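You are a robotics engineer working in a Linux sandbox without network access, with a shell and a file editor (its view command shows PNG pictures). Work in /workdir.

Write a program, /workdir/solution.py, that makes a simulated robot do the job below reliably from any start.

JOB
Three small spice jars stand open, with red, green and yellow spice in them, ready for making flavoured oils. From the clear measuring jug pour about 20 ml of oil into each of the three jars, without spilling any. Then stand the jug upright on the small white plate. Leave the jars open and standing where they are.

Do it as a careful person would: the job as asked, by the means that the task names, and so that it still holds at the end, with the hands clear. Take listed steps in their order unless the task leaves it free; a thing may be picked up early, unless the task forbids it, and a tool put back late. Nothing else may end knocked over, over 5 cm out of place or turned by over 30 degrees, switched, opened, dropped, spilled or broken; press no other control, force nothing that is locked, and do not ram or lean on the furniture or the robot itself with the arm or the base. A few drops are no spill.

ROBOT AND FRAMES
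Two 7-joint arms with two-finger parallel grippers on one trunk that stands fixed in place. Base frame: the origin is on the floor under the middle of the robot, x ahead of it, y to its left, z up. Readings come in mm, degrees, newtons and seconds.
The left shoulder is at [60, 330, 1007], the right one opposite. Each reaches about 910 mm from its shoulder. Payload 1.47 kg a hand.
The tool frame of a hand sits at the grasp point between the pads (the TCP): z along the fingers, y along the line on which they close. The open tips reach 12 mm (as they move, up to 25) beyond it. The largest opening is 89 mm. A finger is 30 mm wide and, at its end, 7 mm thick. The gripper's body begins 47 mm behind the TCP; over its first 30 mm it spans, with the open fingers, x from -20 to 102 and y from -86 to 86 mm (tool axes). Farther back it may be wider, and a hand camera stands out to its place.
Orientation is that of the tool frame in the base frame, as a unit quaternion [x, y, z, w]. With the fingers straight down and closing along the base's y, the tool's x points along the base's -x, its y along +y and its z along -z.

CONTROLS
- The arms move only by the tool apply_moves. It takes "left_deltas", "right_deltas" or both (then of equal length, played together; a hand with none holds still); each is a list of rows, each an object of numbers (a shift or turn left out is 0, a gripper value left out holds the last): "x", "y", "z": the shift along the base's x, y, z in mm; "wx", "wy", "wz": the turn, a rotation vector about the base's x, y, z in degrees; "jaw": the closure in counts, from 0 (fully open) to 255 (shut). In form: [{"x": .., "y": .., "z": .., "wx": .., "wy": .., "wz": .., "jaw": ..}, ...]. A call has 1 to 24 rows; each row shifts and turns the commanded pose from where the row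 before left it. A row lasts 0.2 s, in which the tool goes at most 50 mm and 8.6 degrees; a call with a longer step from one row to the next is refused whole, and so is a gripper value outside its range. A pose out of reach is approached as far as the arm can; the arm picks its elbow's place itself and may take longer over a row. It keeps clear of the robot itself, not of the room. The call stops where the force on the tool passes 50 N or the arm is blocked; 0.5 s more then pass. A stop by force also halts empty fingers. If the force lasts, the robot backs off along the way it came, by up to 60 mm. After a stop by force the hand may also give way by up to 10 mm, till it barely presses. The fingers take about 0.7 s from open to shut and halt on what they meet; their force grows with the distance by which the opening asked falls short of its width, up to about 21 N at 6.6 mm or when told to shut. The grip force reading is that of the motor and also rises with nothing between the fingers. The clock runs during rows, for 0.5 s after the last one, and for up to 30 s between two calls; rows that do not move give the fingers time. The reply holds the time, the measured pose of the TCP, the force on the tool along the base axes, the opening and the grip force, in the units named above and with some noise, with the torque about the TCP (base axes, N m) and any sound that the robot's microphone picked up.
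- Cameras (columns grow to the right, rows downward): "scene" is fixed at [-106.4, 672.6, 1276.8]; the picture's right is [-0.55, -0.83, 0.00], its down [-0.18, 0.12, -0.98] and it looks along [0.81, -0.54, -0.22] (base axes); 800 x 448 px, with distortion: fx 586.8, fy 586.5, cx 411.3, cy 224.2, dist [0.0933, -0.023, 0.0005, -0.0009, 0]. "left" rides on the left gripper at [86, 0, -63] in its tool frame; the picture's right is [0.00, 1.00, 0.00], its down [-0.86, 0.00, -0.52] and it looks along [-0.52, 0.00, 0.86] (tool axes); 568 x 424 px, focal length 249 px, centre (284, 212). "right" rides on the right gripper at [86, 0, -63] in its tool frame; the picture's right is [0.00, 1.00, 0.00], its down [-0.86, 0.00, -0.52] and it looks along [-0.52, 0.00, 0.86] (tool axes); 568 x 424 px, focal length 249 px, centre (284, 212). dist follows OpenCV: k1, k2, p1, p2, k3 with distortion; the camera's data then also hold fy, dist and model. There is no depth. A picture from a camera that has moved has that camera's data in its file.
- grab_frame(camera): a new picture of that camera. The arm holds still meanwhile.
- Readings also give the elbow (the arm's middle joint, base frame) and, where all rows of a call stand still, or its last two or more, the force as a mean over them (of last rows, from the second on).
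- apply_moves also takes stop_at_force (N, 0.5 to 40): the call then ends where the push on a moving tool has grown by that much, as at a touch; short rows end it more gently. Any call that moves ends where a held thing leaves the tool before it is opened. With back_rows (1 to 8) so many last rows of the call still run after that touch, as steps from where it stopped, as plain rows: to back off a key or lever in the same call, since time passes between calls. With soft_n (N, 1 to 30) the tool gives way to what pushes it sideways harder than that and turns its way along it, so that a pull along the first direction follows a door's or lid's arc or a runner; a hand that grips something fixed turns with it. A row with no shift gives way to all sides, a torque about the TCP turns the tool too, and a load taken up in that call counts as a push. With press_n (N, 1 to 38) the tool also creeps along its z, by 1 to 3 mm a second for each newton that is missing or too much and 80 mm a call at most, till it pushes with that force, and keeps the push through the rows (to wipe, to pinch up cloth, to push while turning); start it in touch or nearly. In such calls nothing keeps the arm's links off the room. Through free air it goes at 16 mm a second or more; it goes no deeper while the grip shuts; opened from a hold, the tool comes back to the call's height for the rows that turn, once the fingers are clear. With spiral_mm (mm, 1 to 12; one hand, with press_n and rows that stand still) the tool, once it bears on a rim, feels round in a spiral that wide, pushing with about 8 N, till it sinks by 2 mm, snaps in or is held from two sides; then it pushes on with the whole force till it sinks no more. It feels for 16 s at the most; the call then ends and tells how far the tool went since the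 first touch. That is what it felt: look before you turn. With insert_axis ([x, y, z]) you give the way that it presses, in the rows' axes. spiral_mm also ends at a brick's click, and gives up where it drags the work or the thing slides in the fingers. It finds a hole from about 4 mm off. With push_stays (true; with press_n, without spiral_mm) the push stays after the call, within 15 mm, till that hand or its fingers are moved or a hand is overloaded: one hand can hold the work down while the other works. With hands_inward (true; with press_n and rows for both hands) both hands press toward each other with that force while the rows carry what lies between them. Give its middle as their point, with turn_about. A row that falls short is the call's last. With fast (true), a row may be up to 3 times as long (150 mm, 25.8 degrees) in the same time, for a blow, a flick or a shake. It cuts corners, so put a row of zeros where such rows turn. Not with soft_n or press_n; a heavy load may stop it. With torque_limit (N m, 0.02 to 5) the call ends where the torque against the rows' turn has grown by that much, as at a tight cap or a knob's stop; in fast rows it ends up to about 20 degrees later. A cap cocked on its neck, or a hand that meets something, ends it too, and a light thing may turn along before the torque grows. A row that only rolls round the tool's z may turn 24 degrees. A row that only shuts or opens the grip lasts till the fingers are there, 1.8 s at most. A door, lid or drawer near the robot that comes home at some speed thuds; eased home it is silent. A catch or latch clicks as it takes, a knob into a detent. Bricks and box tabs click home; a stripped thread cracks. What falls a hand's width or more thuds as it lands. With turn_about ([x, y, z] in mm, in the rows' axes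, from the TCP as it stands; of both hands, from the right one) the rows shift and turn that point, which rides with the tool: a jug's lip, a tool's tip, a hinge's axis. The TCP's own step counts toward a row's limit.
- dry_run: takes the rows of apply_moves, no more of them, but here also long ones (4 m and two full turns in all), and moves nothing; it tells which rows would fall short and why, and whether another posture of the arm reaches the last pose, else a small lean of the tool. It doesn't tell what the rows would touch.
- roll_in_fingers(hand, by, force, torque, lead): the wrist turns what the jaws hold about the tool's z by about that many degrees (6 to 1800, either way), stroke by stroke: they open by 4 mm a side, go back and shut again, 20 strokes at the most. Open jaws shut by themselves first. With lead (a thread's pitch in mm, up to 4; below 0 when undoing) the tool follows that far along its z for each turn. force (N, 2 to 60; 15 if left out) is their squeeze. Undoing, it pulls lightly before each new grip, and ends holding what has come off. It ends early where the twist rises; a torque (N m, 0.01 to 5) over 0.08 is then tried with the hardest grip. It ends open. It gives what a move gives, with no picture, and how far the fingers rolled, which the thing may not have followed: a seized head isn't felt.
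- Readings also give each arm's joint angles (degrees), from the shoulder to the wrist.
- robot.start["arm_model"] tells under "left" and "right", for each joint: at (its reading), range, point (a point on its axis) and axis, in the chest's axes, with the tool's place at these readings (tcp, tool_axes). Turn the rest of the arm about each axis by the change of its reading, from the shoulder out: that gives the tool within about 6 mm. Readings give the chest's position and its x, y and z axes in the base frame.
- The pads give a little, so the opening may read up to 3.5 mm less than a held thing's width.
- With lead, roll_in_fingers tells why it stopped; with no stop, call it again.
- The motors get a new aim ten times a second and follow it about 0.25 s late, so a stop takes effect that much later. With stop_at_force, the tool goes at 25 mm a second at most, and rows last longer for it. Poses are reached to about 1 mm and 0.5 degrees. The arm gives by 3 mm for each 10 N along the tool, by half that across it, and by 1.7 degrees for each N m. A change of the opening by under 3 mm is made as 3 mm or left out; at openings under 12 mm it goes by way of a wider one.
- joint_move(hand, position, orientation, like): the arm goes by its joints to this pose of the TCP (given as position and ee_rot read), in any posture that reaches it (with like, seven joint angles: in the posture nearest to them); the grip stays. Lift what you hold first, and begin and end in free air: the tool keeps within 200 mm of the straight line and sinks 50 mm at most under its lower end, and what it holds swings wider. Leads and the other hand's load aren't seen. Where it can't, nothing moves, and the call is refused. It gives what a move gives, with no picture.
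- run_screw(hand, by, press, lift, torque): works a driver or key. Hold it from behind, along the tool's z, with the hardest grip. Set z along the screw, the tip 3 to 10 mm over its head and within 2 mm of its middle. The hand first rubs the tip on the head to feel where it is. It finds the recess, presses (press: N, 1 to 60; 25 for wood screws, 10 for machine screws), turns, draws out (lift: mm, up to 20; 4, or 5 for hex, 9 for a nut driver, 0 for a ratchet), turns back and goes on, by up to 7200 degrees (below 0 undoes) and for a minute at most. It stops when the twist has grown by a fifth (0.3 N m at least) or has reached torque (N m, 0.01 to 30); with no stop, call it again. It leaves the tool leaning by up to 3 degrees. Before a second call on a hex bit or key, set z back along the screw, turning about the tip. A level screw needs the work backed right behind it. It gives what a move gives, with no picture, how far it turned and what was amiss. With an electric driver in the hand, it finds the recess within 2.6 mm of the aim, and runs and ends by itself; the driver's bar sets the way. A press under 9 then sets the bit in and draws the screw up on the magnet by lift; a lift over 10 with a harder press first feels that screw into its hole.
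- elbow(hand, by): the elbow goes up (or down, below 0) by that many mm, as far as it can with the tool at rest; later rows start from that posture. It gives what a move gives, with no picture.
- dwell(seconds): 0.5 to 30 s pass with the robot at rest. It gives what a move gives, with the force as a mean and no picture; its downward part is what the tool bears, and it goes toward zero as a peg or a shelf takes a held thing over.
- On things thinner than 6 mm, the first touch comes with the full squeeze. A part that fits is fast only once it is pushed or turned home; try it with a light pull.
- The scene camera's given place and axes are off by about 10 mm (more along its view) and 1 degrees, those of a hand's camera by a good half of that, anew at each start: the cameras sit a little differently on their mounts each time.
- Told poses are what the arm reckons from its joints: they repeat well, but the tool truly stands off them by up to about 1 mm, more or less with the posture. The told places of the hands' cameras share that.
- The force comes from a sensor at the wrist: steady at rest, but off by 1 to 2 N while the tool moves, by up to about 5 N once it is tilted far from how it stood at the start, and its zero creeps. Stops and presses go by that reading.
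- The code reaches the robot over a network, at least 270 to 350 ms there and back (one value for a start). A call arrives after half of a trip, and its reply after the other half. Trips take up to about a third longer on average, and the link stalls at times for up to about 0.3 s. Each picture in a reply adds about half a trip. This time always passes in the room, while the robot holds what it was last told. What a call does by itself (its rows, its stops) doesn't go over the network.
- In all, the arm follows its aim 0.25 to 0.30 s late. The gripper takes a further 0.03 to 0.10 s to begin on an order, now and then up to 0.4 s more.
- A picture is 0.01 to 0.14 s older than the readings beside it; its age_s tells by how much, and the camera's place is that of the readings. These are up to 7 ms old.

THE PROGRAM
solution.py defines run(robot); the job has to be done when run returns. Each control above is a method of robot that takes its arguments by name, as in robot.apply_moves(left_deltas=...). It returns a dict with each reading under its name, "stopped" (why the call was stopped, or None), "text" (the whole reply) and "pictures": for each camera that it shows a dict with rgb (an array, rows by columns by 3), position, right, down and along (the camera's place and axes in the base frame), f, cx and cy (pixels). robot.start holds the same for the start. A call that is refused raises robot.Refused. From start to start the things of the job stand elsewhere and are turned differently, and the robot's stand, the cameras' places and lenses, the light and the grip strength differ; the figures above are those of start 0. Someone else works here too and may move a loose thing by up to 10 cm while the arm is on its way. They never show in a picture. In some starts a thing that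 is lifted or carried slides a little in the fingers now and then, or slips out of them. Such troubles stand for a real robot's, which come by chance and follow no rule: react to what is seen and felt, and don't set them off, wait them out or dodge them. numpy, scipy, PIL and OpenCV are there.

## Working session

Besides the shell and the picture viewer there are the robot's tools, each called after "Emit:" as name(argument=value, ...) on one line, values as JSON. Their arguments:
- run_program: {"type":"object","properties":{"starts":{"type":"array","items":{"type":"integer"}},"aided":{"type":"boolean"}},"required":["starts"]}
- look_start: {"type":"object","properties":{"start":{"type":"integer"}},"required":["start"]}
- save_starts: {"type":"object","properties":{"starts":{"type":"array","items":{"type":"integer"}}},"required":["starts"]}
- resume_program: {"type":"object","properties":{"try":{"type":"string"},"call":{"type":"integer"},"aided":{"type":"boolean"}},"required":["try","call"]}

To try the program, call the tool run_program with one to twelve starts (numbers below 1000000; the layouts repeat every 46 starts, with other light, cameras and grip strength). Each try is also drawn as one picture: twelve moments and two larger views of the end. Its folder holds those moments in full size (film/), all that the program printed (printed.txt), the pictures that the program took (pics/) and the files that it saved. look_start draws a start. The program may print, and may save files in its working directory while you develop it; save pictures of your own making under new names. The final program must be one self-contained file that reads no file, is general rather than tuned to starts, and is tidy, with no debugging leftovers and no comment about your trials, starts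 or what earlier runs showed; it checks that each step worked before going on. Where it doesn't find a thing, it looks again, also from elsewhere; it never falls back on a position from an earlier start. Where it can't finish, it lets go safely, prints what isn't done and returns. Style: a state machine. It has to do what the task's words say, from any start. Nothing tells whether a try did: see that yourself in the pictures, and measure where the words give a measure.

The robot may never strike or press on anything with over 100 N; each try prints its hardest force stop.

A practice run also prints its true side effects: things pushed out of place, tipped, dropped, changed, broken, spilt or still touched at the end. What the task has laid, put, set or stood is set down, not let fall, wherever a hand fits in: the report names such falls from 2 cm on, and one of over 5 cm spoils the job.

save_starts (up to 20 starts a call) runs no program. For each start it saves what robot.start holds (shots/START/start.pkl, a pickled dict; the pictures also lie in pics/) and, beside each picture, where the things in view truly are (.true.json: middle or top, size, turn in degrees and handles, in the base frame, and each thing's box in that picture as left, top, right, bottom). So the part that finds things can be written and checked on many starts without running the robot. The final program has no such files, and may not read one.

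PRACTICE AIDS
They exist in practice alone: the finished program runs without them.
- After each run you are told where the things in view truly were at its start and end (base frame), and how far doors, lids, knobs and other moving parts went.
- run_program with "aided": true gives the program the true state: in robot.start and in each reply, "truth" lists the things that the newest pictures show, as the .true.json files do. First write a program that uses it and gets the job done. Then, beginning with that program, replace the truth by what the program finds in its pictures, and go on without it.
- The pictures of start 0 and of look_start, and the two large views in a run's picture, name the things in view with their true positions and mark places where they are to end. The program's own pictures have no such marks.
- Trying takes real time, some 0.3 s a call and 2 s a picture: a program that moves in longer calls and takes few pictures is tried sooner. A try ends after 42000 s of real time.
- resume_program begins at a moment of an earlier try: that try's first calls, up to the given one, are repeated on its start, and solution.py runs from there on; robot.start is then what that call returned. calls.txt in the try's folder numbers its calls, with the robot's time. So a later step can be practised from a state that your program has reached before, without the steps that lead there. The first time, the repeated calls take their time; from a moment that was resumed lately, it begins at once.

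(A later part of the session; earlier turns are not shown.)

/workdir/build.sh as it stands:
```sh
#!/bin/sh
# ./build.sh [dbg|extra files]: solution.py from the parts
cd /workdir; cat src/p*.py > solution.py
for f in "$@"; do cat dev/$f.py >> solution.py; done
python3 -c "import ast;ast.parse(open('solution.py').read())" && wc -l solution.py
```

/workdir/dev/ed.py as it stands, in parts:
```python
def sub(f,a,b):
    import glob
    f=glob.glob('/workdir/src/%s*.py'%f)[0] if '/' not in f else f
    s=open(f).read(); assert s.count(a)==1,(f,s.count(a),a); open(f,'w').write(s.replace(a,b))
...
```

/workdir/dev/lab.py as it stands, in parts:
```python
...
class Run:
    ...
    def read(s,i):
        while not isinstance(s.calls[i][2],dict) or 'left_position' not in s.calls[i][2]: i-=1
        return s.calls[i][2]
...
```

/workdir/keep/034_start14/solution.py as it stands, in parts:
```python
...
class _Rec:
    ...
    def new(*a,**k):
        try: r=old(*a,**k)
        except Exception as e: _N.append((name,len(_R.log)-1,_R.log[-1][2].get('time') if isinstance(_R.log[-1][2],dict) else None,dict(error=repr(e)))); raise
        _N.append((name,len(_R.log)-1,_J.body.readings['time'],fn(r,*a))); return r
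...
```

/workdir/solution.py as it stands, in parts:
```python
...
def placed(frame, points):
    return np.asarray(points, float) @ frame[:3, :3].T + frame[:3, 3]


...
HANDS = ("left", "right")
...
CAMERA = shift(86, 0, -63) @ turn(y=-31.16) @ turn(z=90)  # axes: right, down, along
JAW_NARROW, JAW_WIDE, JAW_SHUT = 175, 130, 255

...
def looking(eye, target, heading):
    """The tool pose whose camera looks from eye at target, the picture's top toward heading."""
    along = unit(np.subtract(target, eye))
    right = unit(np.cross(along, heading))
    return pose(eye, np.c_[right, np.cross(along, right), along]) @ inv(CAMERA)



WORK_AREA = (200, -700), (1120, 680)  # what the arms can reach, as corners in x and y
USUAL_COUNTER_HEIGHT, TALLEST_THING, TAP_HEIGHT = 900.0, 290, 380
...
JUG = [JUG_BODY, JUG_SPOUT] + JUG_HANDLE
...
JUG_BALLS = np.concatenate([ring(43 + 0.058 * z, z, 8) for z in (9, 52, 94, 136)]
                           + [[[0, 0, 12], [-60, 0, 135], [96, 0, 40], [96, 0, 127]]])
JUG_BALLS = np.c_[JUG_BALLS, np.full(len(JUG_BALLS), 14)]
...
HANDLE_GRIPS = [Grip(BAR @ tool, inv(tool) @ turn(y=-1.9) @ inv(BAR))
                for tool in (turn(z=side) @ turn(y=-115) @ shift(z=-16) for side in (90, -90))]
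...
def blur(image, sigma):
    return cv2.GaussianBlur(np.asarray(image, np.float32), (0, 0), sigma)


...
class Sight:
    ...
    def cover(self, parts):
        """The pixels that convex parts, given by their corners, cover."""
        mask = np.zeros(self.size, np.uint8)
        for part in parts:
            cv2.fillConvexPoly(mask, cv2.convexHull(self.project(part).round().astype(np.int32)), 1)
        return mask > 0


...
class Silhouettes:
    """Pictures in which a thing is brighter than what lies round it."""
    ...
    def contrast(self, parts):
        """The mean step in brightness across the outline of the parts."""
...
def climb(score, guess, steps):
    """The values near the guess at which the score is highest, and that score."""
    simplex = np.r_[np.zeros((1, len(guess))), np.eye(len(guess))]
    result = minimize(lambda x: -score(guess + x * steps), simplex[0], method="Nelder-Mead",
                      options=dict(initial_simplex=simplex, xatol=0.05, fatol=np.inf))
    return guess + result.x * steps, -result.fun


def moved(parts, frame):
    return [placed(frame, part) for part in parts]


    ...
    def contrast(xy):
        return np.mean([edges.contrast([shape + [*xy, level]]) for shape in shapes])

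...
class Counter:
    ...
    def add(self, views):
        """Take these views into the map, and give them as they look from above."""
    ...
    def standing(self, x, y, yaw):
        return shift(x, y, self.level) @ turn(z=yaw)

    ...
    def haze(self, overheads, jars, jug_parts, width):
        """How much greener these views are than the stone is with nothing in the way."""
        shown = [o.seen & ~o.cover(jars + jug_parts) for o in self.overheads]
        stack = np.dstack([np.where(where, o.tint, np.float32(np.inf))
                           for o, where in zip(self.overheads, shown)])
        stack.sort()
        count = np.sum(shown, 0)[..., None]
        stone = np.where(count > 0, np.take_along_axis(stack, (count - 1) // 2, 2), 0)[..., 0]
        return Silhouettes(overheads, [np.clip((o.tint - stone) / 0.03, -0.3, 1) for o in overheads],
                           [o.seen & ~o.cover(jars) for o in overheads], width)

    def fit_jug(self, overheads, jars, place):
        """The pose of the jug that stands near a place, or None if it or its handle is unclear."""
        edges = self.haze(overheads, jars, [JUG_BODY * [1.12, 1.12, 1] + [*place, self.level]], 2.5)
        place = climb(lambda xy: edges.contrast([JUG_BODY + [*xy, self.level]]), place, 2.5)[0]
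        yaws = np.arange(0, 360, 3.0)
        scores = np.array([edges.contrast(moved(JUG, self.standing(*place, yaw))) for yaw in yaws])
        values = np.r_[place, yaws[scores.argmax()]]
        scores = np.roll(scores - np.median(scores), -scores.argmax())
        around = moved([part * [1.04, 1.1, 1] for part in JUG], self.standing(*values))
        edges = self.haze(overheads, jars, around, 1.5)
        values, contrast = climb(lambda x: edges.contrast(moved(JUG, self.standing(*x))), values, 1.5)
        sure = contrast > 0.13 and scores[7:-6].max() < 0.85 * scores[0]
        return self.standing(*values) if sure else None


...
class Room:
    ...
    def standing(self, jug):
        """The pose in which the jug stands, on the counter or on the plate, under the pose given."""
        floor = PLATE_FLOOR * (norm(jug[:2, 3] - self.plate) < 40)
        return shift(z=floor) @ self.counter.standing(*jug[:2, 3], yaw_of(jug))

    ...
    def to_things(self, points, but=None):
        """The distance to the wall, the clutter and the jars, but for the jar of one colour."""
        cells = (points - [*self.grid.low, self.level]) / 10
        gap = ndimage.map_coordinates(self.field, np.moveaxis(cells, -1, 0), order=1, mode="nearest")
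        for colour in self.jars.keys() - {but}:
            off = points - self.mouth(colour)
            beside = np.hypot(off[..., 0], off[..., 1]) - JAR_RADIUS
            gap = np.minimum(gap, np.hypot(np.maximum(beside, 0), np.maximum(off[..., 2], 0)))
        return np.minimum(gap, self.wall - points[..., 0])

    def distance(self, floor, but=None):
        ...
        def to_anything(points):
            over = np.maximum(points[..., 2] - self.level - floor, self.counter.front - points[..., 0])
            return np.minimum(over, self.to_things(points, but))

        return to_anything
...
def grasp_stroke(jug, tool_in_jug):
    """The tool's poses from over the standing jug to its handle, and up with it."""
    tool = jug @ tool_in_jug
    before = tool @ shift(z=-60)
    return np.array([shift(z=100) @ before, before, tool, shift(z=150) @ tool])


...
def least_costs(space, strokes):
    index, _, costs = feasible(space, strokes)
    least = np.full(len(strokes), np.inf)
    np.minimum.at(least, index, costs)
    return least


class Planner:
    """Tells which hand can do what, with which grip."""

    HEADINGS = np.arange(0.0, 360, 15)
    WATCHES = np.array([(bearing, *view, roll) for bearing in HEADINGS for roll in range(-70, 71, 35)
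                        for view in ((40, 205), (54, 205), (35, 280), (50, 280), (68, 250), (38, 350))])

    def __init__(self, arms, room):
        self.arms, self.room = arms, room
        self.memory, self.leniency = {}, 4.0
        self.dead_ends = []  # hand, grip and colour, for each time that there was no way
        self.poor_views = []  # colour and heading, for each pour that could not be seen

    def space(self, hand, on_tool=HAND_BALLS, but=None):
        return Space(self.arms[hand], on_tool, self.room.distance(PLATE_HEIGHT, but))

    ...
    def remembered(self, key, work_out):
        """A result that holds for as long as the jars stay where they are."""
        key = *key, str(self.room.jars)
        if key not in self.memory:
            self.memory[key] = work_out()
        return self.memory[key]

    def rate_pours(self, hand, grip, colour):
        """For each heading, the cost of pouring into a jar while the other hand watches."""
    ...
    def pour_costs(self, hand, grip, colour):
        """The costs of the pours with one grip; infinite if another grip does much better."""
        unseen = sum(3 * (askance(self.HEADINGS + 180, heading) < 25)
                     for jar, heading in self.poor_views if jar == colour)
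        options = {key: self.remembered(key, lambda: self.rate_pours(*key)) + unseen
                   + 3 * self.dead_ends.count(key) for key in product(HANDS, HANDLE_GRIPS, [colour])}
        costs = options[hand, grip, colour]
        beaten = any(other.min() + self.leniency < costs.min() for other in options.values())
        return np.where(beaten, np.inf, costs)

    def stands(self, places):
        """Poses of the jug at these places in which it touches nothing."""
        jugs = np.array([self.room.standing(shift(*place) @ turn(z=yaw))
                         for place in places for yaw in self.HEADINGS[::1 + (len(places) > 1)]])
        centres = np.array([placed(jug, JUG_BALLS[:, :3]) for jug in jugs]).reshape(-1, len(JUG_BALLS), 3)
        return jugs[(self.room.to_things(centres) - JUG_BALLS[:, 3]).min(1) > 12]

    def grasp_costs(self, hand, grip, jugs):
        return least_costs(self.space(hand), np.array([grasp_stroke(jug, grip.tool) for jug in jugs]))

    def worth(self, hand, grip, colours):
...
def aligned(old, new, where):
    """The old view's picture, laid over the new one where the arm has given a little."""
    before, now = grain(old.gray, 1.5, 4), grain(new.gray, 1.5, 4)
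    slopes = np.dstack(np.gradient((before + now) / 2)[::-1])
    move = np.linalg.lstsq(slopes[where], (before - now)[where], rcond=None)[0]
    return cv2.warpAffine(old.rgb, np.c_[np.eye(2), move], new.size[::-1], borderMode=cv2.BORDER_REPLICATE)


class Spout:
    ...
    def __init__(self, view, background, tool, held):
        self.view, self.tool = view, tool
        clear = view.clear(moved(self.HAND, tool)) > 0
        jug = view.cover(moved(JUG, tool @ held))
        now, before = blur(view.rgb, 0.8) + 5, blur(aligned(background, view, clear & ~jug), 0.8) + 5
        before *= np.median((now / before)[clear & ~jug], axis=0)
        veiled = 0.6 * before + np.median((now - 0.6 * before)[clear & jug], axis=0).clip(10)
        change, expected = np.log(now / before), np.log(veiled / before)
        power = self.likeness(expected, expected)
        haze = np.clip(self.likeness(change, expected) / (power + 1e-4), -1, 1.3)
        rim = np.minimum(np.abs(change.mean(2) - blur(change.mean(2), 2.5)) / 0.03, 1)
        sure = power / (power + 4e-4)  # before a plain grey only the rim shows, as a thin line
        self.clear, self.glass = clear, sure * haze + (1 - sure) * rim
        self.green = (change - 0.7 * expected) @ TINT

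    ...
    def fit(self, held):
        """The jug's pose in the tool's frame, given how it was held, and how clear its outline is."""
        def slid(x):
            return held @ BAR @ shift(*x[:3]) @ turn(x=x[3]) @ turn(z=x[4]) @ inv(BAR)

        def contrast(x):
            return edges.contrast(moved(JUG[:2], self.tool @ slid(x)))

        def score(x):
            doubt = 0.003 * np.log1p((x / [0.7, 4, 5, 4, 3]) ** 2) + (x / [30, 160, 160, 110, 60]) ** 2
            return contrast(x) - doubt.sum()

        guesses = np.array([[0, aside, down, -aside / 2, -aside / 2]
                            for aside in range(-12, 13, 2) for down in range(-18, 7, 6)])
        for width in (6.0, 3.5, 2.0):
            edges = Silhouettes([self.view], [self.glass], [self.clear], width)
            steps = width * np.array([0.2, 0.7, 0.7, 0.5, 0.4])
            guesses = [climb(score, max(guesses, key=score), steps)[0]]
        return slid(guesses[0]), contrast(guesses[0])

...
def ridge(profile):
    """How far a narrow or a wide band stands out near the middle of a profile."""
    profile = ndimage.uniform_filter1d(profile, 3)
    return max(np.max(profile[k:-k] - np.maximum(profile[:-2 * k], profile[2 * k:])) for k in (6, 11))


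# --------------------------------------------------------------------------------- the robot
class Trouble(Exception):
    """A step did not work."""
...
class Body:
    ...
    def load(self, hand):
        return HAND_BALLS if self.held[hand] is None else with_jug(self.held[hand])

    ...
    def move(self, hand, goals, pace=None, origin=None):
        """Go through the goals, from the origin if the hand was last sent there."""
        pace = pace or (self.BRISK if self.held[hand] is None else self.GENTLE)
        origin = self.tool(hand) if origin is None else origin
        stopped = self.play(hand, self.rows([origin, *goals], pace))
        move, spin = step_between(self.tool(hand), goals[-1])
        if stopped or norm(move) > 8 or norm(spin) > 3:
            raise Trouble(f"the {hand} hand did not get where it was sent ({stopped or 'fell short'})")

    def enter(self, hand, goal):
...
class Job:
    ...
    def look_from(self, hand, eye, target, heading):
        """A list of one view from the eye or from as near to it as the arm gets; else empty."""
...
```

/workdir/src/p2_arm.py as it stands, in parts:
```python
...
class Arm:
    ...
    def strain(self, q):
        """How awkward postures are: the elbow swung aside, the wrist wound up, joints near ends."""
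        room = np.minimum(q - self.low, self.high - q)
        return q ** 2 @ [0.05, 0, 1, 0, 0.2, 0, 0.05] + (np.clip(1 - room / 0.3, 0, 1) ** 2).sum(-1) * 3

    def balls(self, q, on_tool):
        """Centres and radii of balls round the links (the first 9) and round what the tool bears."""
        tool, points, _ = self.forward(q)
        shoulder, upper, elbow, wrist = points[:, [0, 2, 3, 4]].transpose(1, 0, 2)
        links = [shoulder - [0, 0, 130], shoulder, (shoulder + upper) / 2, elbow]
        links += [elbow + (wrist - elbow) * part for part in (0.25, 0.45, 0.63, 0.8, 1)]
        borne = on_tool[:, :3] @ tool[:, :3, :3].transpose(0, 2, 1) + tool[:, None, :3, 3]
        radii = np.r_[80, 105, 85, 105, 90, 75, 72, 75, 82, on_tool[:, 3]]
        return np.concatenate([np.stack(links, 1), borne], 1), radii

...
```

```bash
cd /workdir && cat src/p9_job.py
```

```text
# ----------------------------------------------------------------------------------- the job

State = Enum("State", "SURVEY FIND_JUG GRASP CHOOSE APPROACH WATCH POUR SET_ASIDE PLACE CHECK "
                      "RECOVER GIVE_UP DONE")


class Job:
    """A state machine. Each state has a method of its name, which gives the next state."""

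    MOST_TROUBLES, MOST_REGRASPS = 14, 10
    # Where the left camera stands, the point of the counter it looks at, and its heading.
    # The right camera does the same on its side.
    SURVEY = [((400, 400), (470, 370), 0), ((710, 310), (770, 270), -6), ((660, 40), (700, 40), -27),
              ((540, 70), (540, 0), -90), ((400, 120), (470, 100), -17)]
    FAR_RIGHT = (700, -540), (720, -480), 17

    def __init__(self, robot):
        self.robot, self.body = robot, Body(robot)
        self.views = [self.body.view(hand, robot.start) for hand in HANDS]
        self.room = self.planner = None
        self.todo = list(SPICES)  # the first is the jar in hand
        self.holder = self.grip = None
        self.costs = self.heading = self.swept = self.background = self.sees_oil = None  # of a pour
        self.volume = None  # ml in the jug, once known
        self.keep = None  # ml that are to stay in the jug, while a jar has got part of its dose
        self.missing = set()  # things that are no longer where they were
        self.unmoved = []  # things that were missed, and then found where they had been
        self.troubles = self.regrasps = 0

    def run(self):
        state = State.SURVEY
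        while state is not State.DONE:
            try:
                state = getattr(self, state.name.lower())()
            except (Trouble, self.robot.Refused) as trouble:
                print(f"{state.name}: {trouble}")
                self.troubles += 1
                if state is State.GIVE_UP:
                    break
                state = State.RECOVER if self.troubles <= self.MOST_TROUBLES else State.GIVE_UP

    # The states.

    def survey(self):
        """Look over the whole counter, each further time from other places, and find the things."""
        aside = self.body.rng.normal(size=2) * 50 * min(self.troubles, 1)
        for hand in HANDS[::-1]:
            self.body.set_jaw(hand, JAW_NARROW)
            self.park(hand)
        for hand, side in (("right", -1), ("left", 1)):
            stops = [((x, side * y), (u, side * v), side * a) for (x, y), (u, v), a in self.SURVEY]
            stops[1:1] = [self.FAR_RIGHT] * (hand == "right")
            for eye, target, heading in stops:
                self.views += self.look_from(hand, np.r_[eye + aside, USUAL_COUNTER_HEIGHT + 445],
                                             np.r_[target + 2 * aside, USUAL_COUNTER_HEIGHT], heading)
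            self.park(hand)
        views, self.views = self.views, []
        level = required(calibrate(views, USUAL_COUNTER_HEIGHT), "the counter")
        jars = {colour: required(find_jar(views, level, colour), f"the {colour} jar")
                for colour in SPICES}
        plate = required(find_plate(views, level), "the plate")
        counter = Counter(views, level)
        jug = required(counter.spot_jug(counter.overheads, jar_parts(jars, level)), "the jug")
        self.room = Room(counter, jars, plate, jug)
        self.planner = Planner(self.body.arms, self.room)
        return State.FIND_JUG

    def find_jug(self):
        """Measure from close by where the jug stands and where its handle points."""
        room, counter, was = self.room, self.room.counter, self.room.jug[:2, 3]
        counter.forget(moved(JUG, room.jug))
        overheads = counter.add(self.look_round(was))
        place = required(counter.spot_jug(overheads, room.jar_parts()), "the jug")
        room.jug = counter.standing(*place, 0)
        fitted = counter.fit_jug(overheads, room.jar_parts(), place)
        room.jug = room.standing(required(fitted, "the jug's handle"))
        self.found("jug", was, room.jug[:2, 3])
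        return State.GRASP

    def grasp(self):
        """Take the jug with the hand and the grip that get the most done, and lift it."""
        body, room = self.body, self.room
        for hand, grip in self.planner.grasps(self.todo):
            stroke = grasp_stroke(room.jug, grip.tool)
            self.park(OTHER[hand])
            if body.reach(hand, stroke[None], room.aloft(), self.planner.space(hand)) is not None:
                break
        else:
            raise Trouble("no hand can get at the jug")
        for goal in stroke[1:3]:
            view = body.look(hand)
            self.check_jars(view)
            if not shows_jug(view, room.jug):
                self.miss("jug")
            body.enter(hand, goal)
        empty = body.weight(hand)
        body.set_jaw(hand, JAW_SHUT)
        if grip in HANDLE_GRIPS and not 6 < body.opening(hand) < 16:
            raise Trouble("the fingers have not closed on the handle")
        body.move(hand, [shift(z=12) @ stroke[2]], Body.SLOW)
        if body.weight(hand) - empty < 1:
            raise Trouble("the jug has not come up with the hand")
        self.take(hand, grip)
        body.move(hand, stroke[3:], Body.SLOW)
        return State.CHOOSE

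    def choose(self):
        """Decide what to do with the jug as it is held now."""
        if self.grip in RIM_GRIPS:
            return State.SET_ASIDE
        if not self.todo:
            return State.PLACE
        if slide_between(self.body.held[self.holder], self.grip.held) > 9:
            return State.SET_ASIDE
        options = {colour: self.planner.pour_costs(self.holder, self.grip, colour)
                   for colour in self.todo[:1 if self.keep else None]}
        colour = min(options, key=lambda colour: options[colour].min())
        self.todo.sort(key=colour.__ne__)
        self.costs = options[colour]
        return State.APPROACH if np.isfinite(self.costs.min()) else State.SET_ASIDE

    def approach(self):
        """Carry the jug to where it waits, high over the jar."""
        body, colour, hand = self.body, self.todo[0], self.holder
        strokes = self.planner.pour_strokes(hand, self.grip.held, colour)
        space = self.planner.space(hand, with_jug(self.grip.held), colour)
        self.park(OTHER[hand])
        chosen = body.reach(hand, strokes, self.room.aloft(), space, self.costs)
        if chosen is None:
            self.planner.dead_ends.append((hand, self.grip, colour))
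            return State.SET_ASIDE
        trail = space.rate([body.posture(hand)], strokes[[chosen]], -np.inf)[0][0]
        self.swept = body.arms[hand].ball_list(trail, body.load(hand)) + [0, 0, 0, 12]
        self.heading, self.costs[chosen] = Planner.HEADINGS[chosen], np.inf
        return State.WATCH

    def watch(self):
        """Bring the free hand's camera to the jar, and measure the jar's place from there."""
        body, room, colour, watcher = self.body, self.room, self.todo[0], OTHER[self.holder]
        strokes, costs = self.planner.watch_strokes(colour), self.planner.view_costs(self.heading)
        frontal = askance(Planner.WATCHES[:, 0], self.heading) <= 45
        if self.volume is None:
            costs[~frontal] = np.inf
        chosen = body.reach(watcher, strokes, room.aloft(), self.planner.space(watcher), costs,
                            self.swept)
        if chosen is None:
            return State.APPROACH
        self.check_jars(body.look(watcher))
        body.enter(watcher, strokes[chosen, 1])
        body.wait(1.0)
        self.background, self.sees_oil = body.look(watcher), frontal[chosen]
        room.jars[colour] = (room.jars[colour] + self.check_jar(self.background, colour, 8)) / 2
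        return State.POUR

    def pour(self):
        """Pour one dose into the jar that is being watched."""
        body, colour, hand = self.body, self.todo[0], self.holder
        pourer = Pourer(body, hand, self.room.mouth(colour), self.heading, self.background,
                        lambda view: self.check_jar(view, colour, 12))
        try:
            pourer.aim()
            self.keep = self.keep or (self.volume or pourer.find_volume()) - DOSE
            self.volume = pourer.drain_to(self.keep)
            if self.sees_oil and not pourer.has_run and pourer.front < 95:
                self.keep = pourer.find_volume() - DOSE
                self.volume = pourer.drain_to(self.keep)
        except PoorView:
            self.planner.poor_views.append((colour, self.heading))
            raise
        print(f"poured about {DOSE + self.keep - self.volume:.0f} ml into the {colour} jar")
        self.todo, self.keep = self.todo[1:], None
        body.leave(hand)
        body.leave(OTHER[hand])
        return State.CHOOSE

    def set_aside(self):
        """Stand the jug where it can be taken with a better grip."""
        self.regrasps += 1
        if self.regrasps > self.MOST_REGRASPS:
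            return State.GIVE_UP
        jugs = self.planner.stands(self.room.free_places())
        if not self.set_down(jugs, self.planner.regrasp_costs(jugs, self.todo), self.check_jars):
            self.planner.leniency += 4
            raise Trouble("there is no place at which to change the grip")
        return State.FIND_JUG

    def place(self):
        """Stand the jug in the middle of the plate."""
        if self.set_down(self.planner.stands([self.room.plate]), 0.0, self.check_plate):
            return State.CHECK
        return State.SET_ASIDE

    def check(self):
        """See that the jug stands on the plate, and take the hands away."""
        room, views = self.room, self.look_round(self.room.plate)
        plate = find_plate(views, room.level)
        if plate is not None and norm(plate - room.jug[:2, 3]) > 35:
            self.miss("plate")
        if np.median([max(pool_contrasts(view, room.jug)) for view in views]) < 0.1:
            self.miss("jug")
        for hand in HANDS:
            self.park(hand)
        print("the jug stands on the plate")
        return State.DONE

    def recover(self):
        """Get the hands out from among the things, and find again what has been moved."""
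        self.withdraw()
        if self.room is None:
            return State.SURVEY
        room = self.room
        for colour, was in room.jars.items():
            if f"{colour} jar" in self.missing:
                place = find_jar(self.look_round(was), room.level, colour)
                room.jars[colour] = self.found(f"{colour} jar", was, place)
        if "plate" in self.missing:
            place = find_plate(self.look_round(room.plate), room.level)
            room.plate = self.found("plate", room.plate, place)
        return State.CHOOSE if self.holder else State.FIND_JUG

    def give_up(self):
        """Say what is not done, and leave the jug standing safely."""
        undone = [f"oil for the {colour} jar" for colour in self.todo] + ["the jug on the plate"]
        print("not done:", ", ".join(undone))
        self.withdraw()
        if self.holder:
            self.set_down(self.planner.stands(self.room.free_places()), 0.0, lambda view: None)
        for hand in HANDS:
            self.park(hand)
        return State.DONE

    # Looking.

    def aloft(self):
        return self.room.aloft() if self.room else unknown_room

    def look_from(self, hand, eye, target, heading):
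        """A list of one view from the eye or from as near to it as the arm gets; else empty."""
        back = unit((self.body.arms[hand].shoulder - eye) * [1, 1, 0])
        strokes = np.array([[looking(eye + far * back + [0, 0, up], target, turn(z=heading)[:3, 0])]
                            for far, up in ((0, 0), (30, 30), (90, 50), (170, 60), (280, 60))])
        if self.body.reach(hand, strokes, self.aloft(), dislike=2.0 * np.arange(5)) is None:
            return []
        return [self.body.look(hand)]

    def look_round(self, place):
        """Views of a place from several sides, by the nearest free hand."""
        hand = OTHER[self.holder] if self.holder else HANDS[int(place[1] < -30)]
        place, views = np.r_[place, self.room.level], []
        self.park(OTHER[hand], np.array([[*place + [0, 0, 300], 250]]))
        out = unit((place - self.body.arms[hand].shoulder) * [1, 1, 0])
        for aside in ((-100, 0), (-20, 90), (60, 0), (-20, -90)):
            eye = place + placed(turn(z=20 * self.troubles), [*aside, 340])
            views += self.look_from(hand, eye, place + [0, 0, 110] - 75 * out,
                                    np.degrees(np.arctan2(out[1], out[0])))
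        if not views:
            raise Trouble(f"the {hand} hand cannot get a view")
        return views

    def miss(self, thing):
        """Have a thing looked for again, unless a closer look has twice shown it unmoved."""
        if self.unmoved.count(thing) < 2:
            self.missing.add(thing)
            raise Trouble(f"the {thing} is not where it was")

    def found(self, thing, was, place):
        if norm(required(place, f"the {thing}") - was) < 6 and thing in self.missing:
            self.unmoved.append(thing)
        self.missing.discard(thing)
        return place

    def check_jar(self, view, colour, tolerance):
        """The place of a jar that the view has to show within that many mm of where it was."""
        place, contrast = fit_jar([view], self.room.level, colour, self.room.jars[colour])
        if contrast < 0.1 or norm(place - self.room.jars[colour]) > tolerance:
            self.miss(f"{colour} jar")
            return self.room.jars[colour]
        return place

    def check_jars(self, view):
        """Make sure that the view shows no jar beside the place where it was."""
        for colour, place in self.room.jars.items():
            found = find_jar([view], self.room.level, colour)
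            if found is not None and 25 < norm(found - place) < 130:
                was, now = view.project(np.c_[[place, found], [self.room.level + 60] * 2])
                if norm(now - was) > 12 and sample(view.clear(), was[None]) > 0:
                    self.check_jar(view, colour, 25)

    def check_plate(self, view):
        self.check_jars(view)
        place, contrast = fit_round_thing([view], lambda view: np.log(view.gray + 20), PLATE,
                                          self.room.plate, self.room.level)
        if contrast < 0.03 or norm(place - self.room.plate) > 15:
            self.miss("plate")

    # Moving.

    def park(self, hand, avoid=np.empty((0, 4))):
        """Take a hand to its own side; with the jug, only if it is near the balls to avoid."""
        body, held, side = self.body, self.body.held[hand], 1 if hand == "left" else -1
        if held is None:
            poses = [looking([x, side * y, 1380], [x + 70, side * (y - 30), USUAL_COUNTER_HEIGHT],
                             [1, 0, 0]) for x, y in ((350, 480), (280, 540))]
            if min(norm(step_between(body.tool(hand), rest)[0]) for rest in poses) < 20:
                return
        else:
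            poses = [shift(x, side * y, self.room.level + 170) @ turn(z=yaw) @ inv(held)
                     for x in (280, 400, 520) for y in (200, 350, 500) for yaw in range(0, 360, 30)]
            if gap_between(body.balls(hand)[3:], avoid) > 20:
                return
        body.reach(hand, np.array(poses)[:, None], self.aloft(), avoid=avoid)

    def take(self, hand, grip):
        self.room.counter.forget(moved(JUG, self.room.jug))
        self.holder, self.grip, self.room.jug = hand, grip, None
        self.body.held[hand], self.body.way_out[hand] = grip.held, []

    def let_go(self):
        """Open the fingers round the jug, which stands where the hand had it.

        The way out begins at the height of the grasp: if the jug has slid down since, the top of
        its handle lies on the finger.
        """
        body, hand, tool = self.body, self.holder, self.body.tool(self.holder)
        self.room.jug = self.room.standing(tool @ body.held[hand])
        tool[2, 3] = min(tool[2, 3], (self.room.jug @ self.grip.tool)[2, 3])
        self.holder = body.held[hand] = None
        body.way_out[hand] = list(grasp_stroke(np.eye(4), tool)[2::-1])
        body.set_jaw(hand, JAW_NARROW)

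    def set_down(self, jugs, dislike, check):
        """Stand the jug in the best of these poses, and tell whether one was within reach."""
        body, hand = self.body, self.holder
        if not len(jugs):
            return False
        strokes = np.array([grasp_stroke(jug, inv(body.held[hand]))[::-1] for jug in jugs])
        self.park(OTHER[hand])
        chosen = body.reach(hand, strokes, self.room.aloft(), self.planner.space(hand), dislike)
        if chosen is None:
            return False
        check(body.look(hand))
        body.enter(hand, shift(z=34) @ strokes[chosen, 1])
        if not body.lower(hand, 60):
            raise Trouble("the jug has not come to stand")
        self.let_go()
        body.slip_out(hand)
        return True

    def withdraw(self):
        body = self.body
        if self.holder and self.grip in HANDLE_GRIPS and body.opening(self.holder) < 4:
            print("the jug has slipped out of the fingers")
            self.room.jug = self.room.standing(body.tool(self.holder) @ body.held[self.holder])
            body.held, self.holder = dict.fromkeys(HANDS), None
        for hand in sorted(HANDS, key=lambda hand: hand != self.holder):
            if hand != self.holder:
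                body.set_jaw(hand, JAW_NARROW)
            body.leave(hand)


def run(robot):
    Job(robot).run()
```

```bash
cd /workdir && ./build.sh && (python3 -m pyflakes solution.py || python3 -m flake8 --version) 2>&1 | head; awk 'length>100 {print FILENAME": "FNR": "length}' src/p*.py; cat dev/ed.py; cat mocks.sh; python3 - <<'E'
import ast,re
src=open('solution.py').read()
t=ast.parse(src)
names=set()
for n in ast.walk(t):
    if isinstance(n,(ast.FunctionDef,ast.ClassDef)): names.add(n.name)
    if isinstance(n,ast.Name) and isinstance(n.ctx,ast.Store): names.add(n.id)
    if isinstance(n,ast.Attribute) and isinstance(n.ctx,ast.Store): names.add(n.attr)
    if isinstance(n,(ast.Import,ast.ImportFrom)):
        for a in n.names: names.add(a.asname or a.name)
    if isinstance(n,ast.arg): names.add(n.arg)
for n in sorted(names):
    if len(re.findall(r'\b'+re.escape(n)+r'\b',src))<2: print('once',n)
E
```

```text
1695 solution.py
python3.13: No module named pyflakes
python3.13: No module named flake8
src/p2_arm.py: 83: 104
src/p2_arm.py: 86: 101
src/p5_counter.py: 121: 101
src/p5_counter.py: 134: 102
src/p6_plan.py: 27: 101
src/p6_plan.py: 37: 101
src/p6_plan.py: 47: 103
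src/p6_plan.py: 123: 101
src/p6_plan.py: 124: 104
src/p6_plan.py: 179: 101
src/p6_plan.py: 188: 106
src/p6_plan.py: 192: 102
src/p7_watch.py: 9: 107
src/p7_watch.py: 22: 101
src/p7_watch.py: 39: 102
src/p7_watch.py: 47: 103
src/p7_watch.py: 84: 102
src/p8_body.py: 90: 103
src/p9_job.py: 14: 101
src/p9_job.py: 56: 102
def sub(f,a,b):
    import glob
    f=glob.glob('/workdir/src/%s*.py'%f)[0] if '/' not in f else f
    s=open(f).read(); assert s.count(a)==1,(f,s.count(a),a); open(f,'w').write(s.replace(a,b))
def between(f,a,b,new):
    import glob
    f=glob.glob('/workdir/src/%s*.py'%f)[0]; s=open(f).read(); i=s.index(a); j=s.index(b,i); open(f,'w').write(s[:i]+new+s[j:])
export OMP_NUM_THREADS=1 OPENBLAS_NUM_THREADS=1
echo "$@" | xargs -n $(( ($#+1)/2 )) -P2 python3 mock.py 2>&1 | cut -c1-220 | sort -sn
once JAW_WIDE
once approach
once choose
once find_jug
once give_up
once recover
once set_aside
once survey
```

```bash
cd /workdir && cp -r src bak/src_035 && grep -n JAW_WIDE -r dev mock.py *.py | grep -v solution.py | head -3; python3 - <<'E'
import sys; sys.path.insert(0,'dev')
from ed import *
sub('p1','JAW_NARROW, JAW_WIDE, JAW_SHUT = 175, 130, 255','JAW_NARROW, JAW_SHUT = 175, 255')
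sub('p1','@ inv(CAMERA)\n\n\n\nWORK_AREA','@ inv(CAMERA)\n\n\nWORK_AREA')
sub('p2','''        room = np.minimum(q - self.low, self.high - q)
        return q ** 2 @ [0.05, 0, 1, 0, 0.2, 0, 0.05] + (np.clip(1 - room / 0.3, 0, 1) ** 2).sum(-1) * 3
''','''        near_end = np.clip(1 - np.minimum(q - self.low, self.high - q) / 0.3, 0, 1)
        return q ** 2 @ [0.05, 0, 1, 0, 0.2, 0, 0.05] + (near_end ** 2).sum(-1) * 3
''')
sub('p2','"""Centres and radii of balls round the links (the first 9) and round what the tool bears."""','"""Centres and radii of balls round the links (the first 9) and round the tool\'s load."""')
s=open('src/p2_arm.py').read().rstrip('\n')+'\n\n'; open('src/p2_arm.py','w').write(s)
sub('p5','''        return Silhouettes(overheads, [np.clip((o.tint - stone) / 0.03, -0.3, 1) for o in overheads],
                           [o.seen & ~o.cover(jars) for o in overheads], width)
''','''        images = [np.clip((o.tint - stone) / 0.03, -0.3, 1) for o in overheads]
        return Silhouettes(overheads, images, [o.seen & ~o.cover(jars) for o in overheads], width)
''')
sub('p5','''        values, contrast = climb(lambda x: edges.contrast(moved(JUG, self.standing(*x))), values, 1.5)
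''','''        values, contrast = climb(lambda x: edges.contrast(moved(JUG, self.standing(*x))),
                                 values, 1.5)
''')
sub('p6','''"""The pose in which the jug stands, on the counter or on the plate, under the pose given."""''','''"""The pose in which the jug stands, on the counter or the plate, under the pose given."""''')
sub('p6','''        cells = (points - [*self.grid.low, self.level]) / 10
        gap = ndimage.map_coordinates(self.field, np.moveaxis(cells, -1, 0), order=1, mode="nearest")
''','''        cells = np.moveaxis((points - [*self.grid.low, self.level]) / 10, -1, 0)
        gap = ndimage.map_coordinates(self.field, cells, order=1, mode="nearest")
''')
sub('p6','''            over = np.maximum(points[..., 2] - self.level - floor, self.counter.front - points[..., 0])
            return np.minimum(over, self.to_things(points, but))
''','''            over, before = points[..., 2] - self.level - floor, self.counter.front - points[..., 0]
            return np.minimum(np.maximum(over, before), self.to_things(points, but))
''')
sub('p6','''    WATCHES = np.array([(bearing, *view, roll) for bearing in HEADINGS for roll in range(-70, 71, 35)
                        for view in ((40, 205), (54, 205), (35, 280), (50, 280), (68, 250), (38, 350))])
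''','''    # Ways of watching a jar: the camera's bearing, slope, distance and roll.
    WATCHES = np.array([(bearing, *view, roll) for bearing, roll, view in product(
        HEADINGS, range(-70, 71, 35),
        ((40, 205), (54, 205), (35, 280), (50, 280), (68, 250), (38, 350)))])
''')
sub('p6','''        options = {key: self.remembered(key, lambda: self.rate_pours(*key)) + unseen
                   + 3 * self.dead_ends.count(key) for key in product(HANDS, HANDLE_GRIPS, [colour])}
''','''        options = {key: self.remembered(key, lambda: self.rate_pours(*key)) + unseen
                   + 3 * self.dead_ends.count(key)
                   for key in product(HANDS, HANDLE_GRIPS, [colour])}
''')
sub('p6','''        centres = np.array([placed(jug, JUG_BALLS[:, :3]) for jug in jugs]).reshape(-1, len(JUG_BALLS), 3)
        return jugs''','''        centres = np.reshape([placed(jug, JUG_BALLS[:, :3]) for jug in jugs],
                             (-1, len(JUG_BALLS), 3))
        return jugs''')
sub('p6','''        return least_costs(self.space(hand), np.array([grasp_stroke(jug, grip.tool) for jug in jugs]))
''','''        strokes = np.array([grasp_stroke(jug, grip.tool) for jug in jugs])
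        return least_costs(self.space(hand), strokes)
''')
sub('p7','''    return cv2.warpAffine(old.rgb, np.c_[np.eye(2), move], new.size[::-1], borderMode=cv2.BORDER_REPLICATE)
''','''    return cv2.warpAffine(old.rgb, np.c_[np.eye(2), move], new.size[::-1],
                          borderMode=cv2.BORDER_REPLICATE)
''')
sub('p7','''        now, before = blur(view.rgb, 0.8) + 5, blur(aligned(background, view, clear & ~jug), 0.8) + 5
''','''        now = blur(view.rgb, 0.8) + 5
        before = blur(aligned(background, view, clear & ~jug), 0.8) + 5
''')
sub('p7','''"""The jug's pose in the tool's frame, given how it was held, and how clear its outline is."""''','''"""The jug's pose in the tool's frame, near the one given, and how clear its outline is."""''')
sub('p7','''            doubt = 0.003 * np.log1p((x / [0.7, 4, 5, 4, 3]) ** 2) + (x / [30, 160, 160, 110, 60]) ** 2
            return contrast(x) - doubt.sum()
''','''            doubt = (0.003 * np.log1p((x / [0.7, 4, 5, 4, 3]) ** 2)
                     + (x / [30, 160, 160, 110, 60]) ** 2)
            return contrast(x) - doubt.sum()
''')
sub('p7','''    return max(np.max(profile[k:-k] - np.maximum(profile[:-2 * k], profile[2 * k:])) for k in (6, 11))
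''','''    return max(np.max(profile[k:-k] - np.maximum(profile[:-2 * k], profile[2 * k:]))
               for k in (6, 11))
''')
sub('p8','''            raise Trouble(f"the {hand} hand did not get where it was sent ({stopped or 'fell short'})")
''','''            raise Trouble(f"the {hand} hand did not get there ({stopped or 'it fell short'})")
''')
sub('p9','''              ((540, 70), (540, 0), -90), ((400, 120), (470, 100), -17)]
''','''              ((660, 40), (700, 40), -27), ((540, 70), (540, 0), -90),
              ((400, 120), (470, 100), -17)]
''')
sub('p9','''((710, 310), (770, 270), -6), ((660, 40), (700, 40), -27),
''','''((710, 310), (770, 270), -6),
''')
sub('p9','''                self.views += self.look_from(hand, np.r_[eye + aside, USUAL_COUNTER_HEIGHT + 445],
                                             np.r_[target + 2 * aside, USUAL_COUNTER_HEIGHT], heading)
''','''                eye = np.r_[eye + aside, USUAL_COUNTER_HEIGHT + 445]
                target = np.r_[target + 2 * aside, USUAL_COUNTER_HEIGHT]
                self.views += self.look_from(hand, eye, target, heading)
''')
sub('p9','''    MOST_TROUBLES, MOST_REGRASPS = 14, 10
''','''    MOST_TROUBLES, MOST_REGRASPS = 14, 10
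    SLIDE_FOR_REGRASP = 9.0  # a jug that has slid further is taken afresh before the next pour
''')
sub('p9','self.grip.held) > 9:','self.grip.held) > self.SLIDE_FOR_REGRASP:')
E
./build.sh; awk 'length>100 {print FILENAME": "FNR": "length}' src/p*.py; python3 - <<'E'
import re
s=open('/workdir/solution.py').read()
print('triple',[s[:m.start()].count('\n')+1 for m in re.finditer(r'\n\n\n\n',s)])
for m in re.finditer(r'\n+# -----.*\n+',s): print(repr(m.group(0)[:6]),repr(m.group(0)[-25:]))
E
diff <(cat bak/src_035/p*.py) solution.py | grep -c '^[<>]'; grep -n "SURVEY = " -A3 solution.py
```

```text
1706 solution.py
triple []
'\n\n\n# -' '-------------- geometry\n\n'
'\n\n\n# -' '-- shapes of the things\n\n'
'\n\n# --' 'inematics and free ways\n\n'
'\n\n\n# -' '-------------- pictures\n\n'
'\n\n\n# -' '---- finding the things\n\n'
'\n\n\n# -' '-------------- planning\n\n'
'\n\n\n# -' '---- watching the spout\n\n'
'\n\n\n# -' '------------- the robot\n\n'
'\n\n# --' '--------------- the job\n\n'
71
1355:    SURVEY = [((400, 400), (470, 370), 0), ((710, 310), (770, 270), -6),
1356-              ((660, 40), (700, 40), -27), ((540, 70), (540, 0), -90),
1357-              ((400, 120), (470, 100), -17)]
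1358-    FAR_RIGHT = (700, -540), (720, -480), 17
```

```bash
cd /workdir && head -c 1500 mock.py; echo; time sh mocks.sh 5 7
```

```text
exec(open('dev/lab.py').read())
def room_of(n):
    f='v/room%d.pkl'%n
    if not os.path.exists(f):
        R=Run([d for d in sorted(glob.glob('runs/*_start%d'%n)) if os.path.exists(d+'/rec.pkl')][-1]); S=[q for q in R.notes if q[0]=='survey' and 'next' in q[3]][0]; d=S[3]
        C=Counter([R.view(k) for k in R.files if k<=S[1]][-11:]+[View(R.reply(0)['pictures'][h],h,88.8,R.mounts) for h in HANDS],d['level']); r=Room(C,d['jars'],d['plate'],d['jug'][:2,3]); r.jug=[q for q in R.notes if q[0]=='find_jug' and 'next' in q[3]][0][3]['jug']; C.overheads=[]
        pickle.dump((r,{**R.calls[0][2],**R.read(S[1])}),open(f,'wb'))
    return pickle.load(open(f,'rb'))
class Fake:
    class Refused(Exception): pass
    def __init__(s,st): s.start=st; s.r=dict(st,stopped=None); s.arms={h:Arm(st,h) for h in HANDS}; s.rows=0; s.carry=0
    def apply_moves(s,**k):
        h='left' if 'left_deltas' in k else 'right'; A=s.arms[h]; q=np.radians([s.r[h+'_joint angles']]); T=A.forward(q)[0][0]
        for w in k[h+'_deltas']:
            g=lambda a:w.get(a,0); p=T[:3,3]+[g('x'),g('y'),g('z')]; T=turn(g('wx'),g('wy'),g('wz'))@T; T[:3,3]=p; q=A.solve(T[None],q,10)[0]; s.rows+=1; s.carry+=s.job.holder==h
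        T=A.forward(q)[0][0]; s.r={**s.r,h+'_joint angles':np.degrees(q[0]),h+'_position':T[:3,3],h+'_ee_rot':Rotation.from_matrix(T[:3,:3]).as_quat()}; return s.r
def set_jaw(b,h,j): b.robot.r[h+'_grip_width']=10 if j==255 else 28; b.readings=b.robot.r
def lower(b,h,d): b.play(h,[dict(z=-34)]); re
5 OK  L4 _ L0 r(15,205) _ L0 y(0,205) g(30,279) | carry 536 cpu 19
7 OK  L0 r(0,204) g(0,204) y(30,280) | carry 407 cpu 10
real	0m19.634s
user	0m27.482s
sys	0m1.600s
```

```bash
cd /workdir && for f in src/p1_shapes.py src/p8_body.py; do echo >> $f; done; ./build.sh; python3 - <<'E'
import re
s=open('/workdir/solution.py').read()
print([m.group(0)[:4] for m in re.finditer(r'\n+# -----.*\n+',s)], '\n\n\n\n' in s)
print(re.findall(r'open\(|pickle|truth|import os|savez|imwrite',s))
E
rm -rf bak/src_036; cp -r src bak/src_036; cp solution.py bak/solution_036.py; md5sum solution.py
```

```text
1708 solution.py
['\n\n\n#', '\n\n\n#', '\n\n\n#', '\n\n\n#', '\n\n\n#', '\n\n\n#', '\n\n\n#', '\n\n\n#', '\n\n\n#'] False
[]
2963d7640cc0d9acc22c19c171ccf77d  solution.py
```

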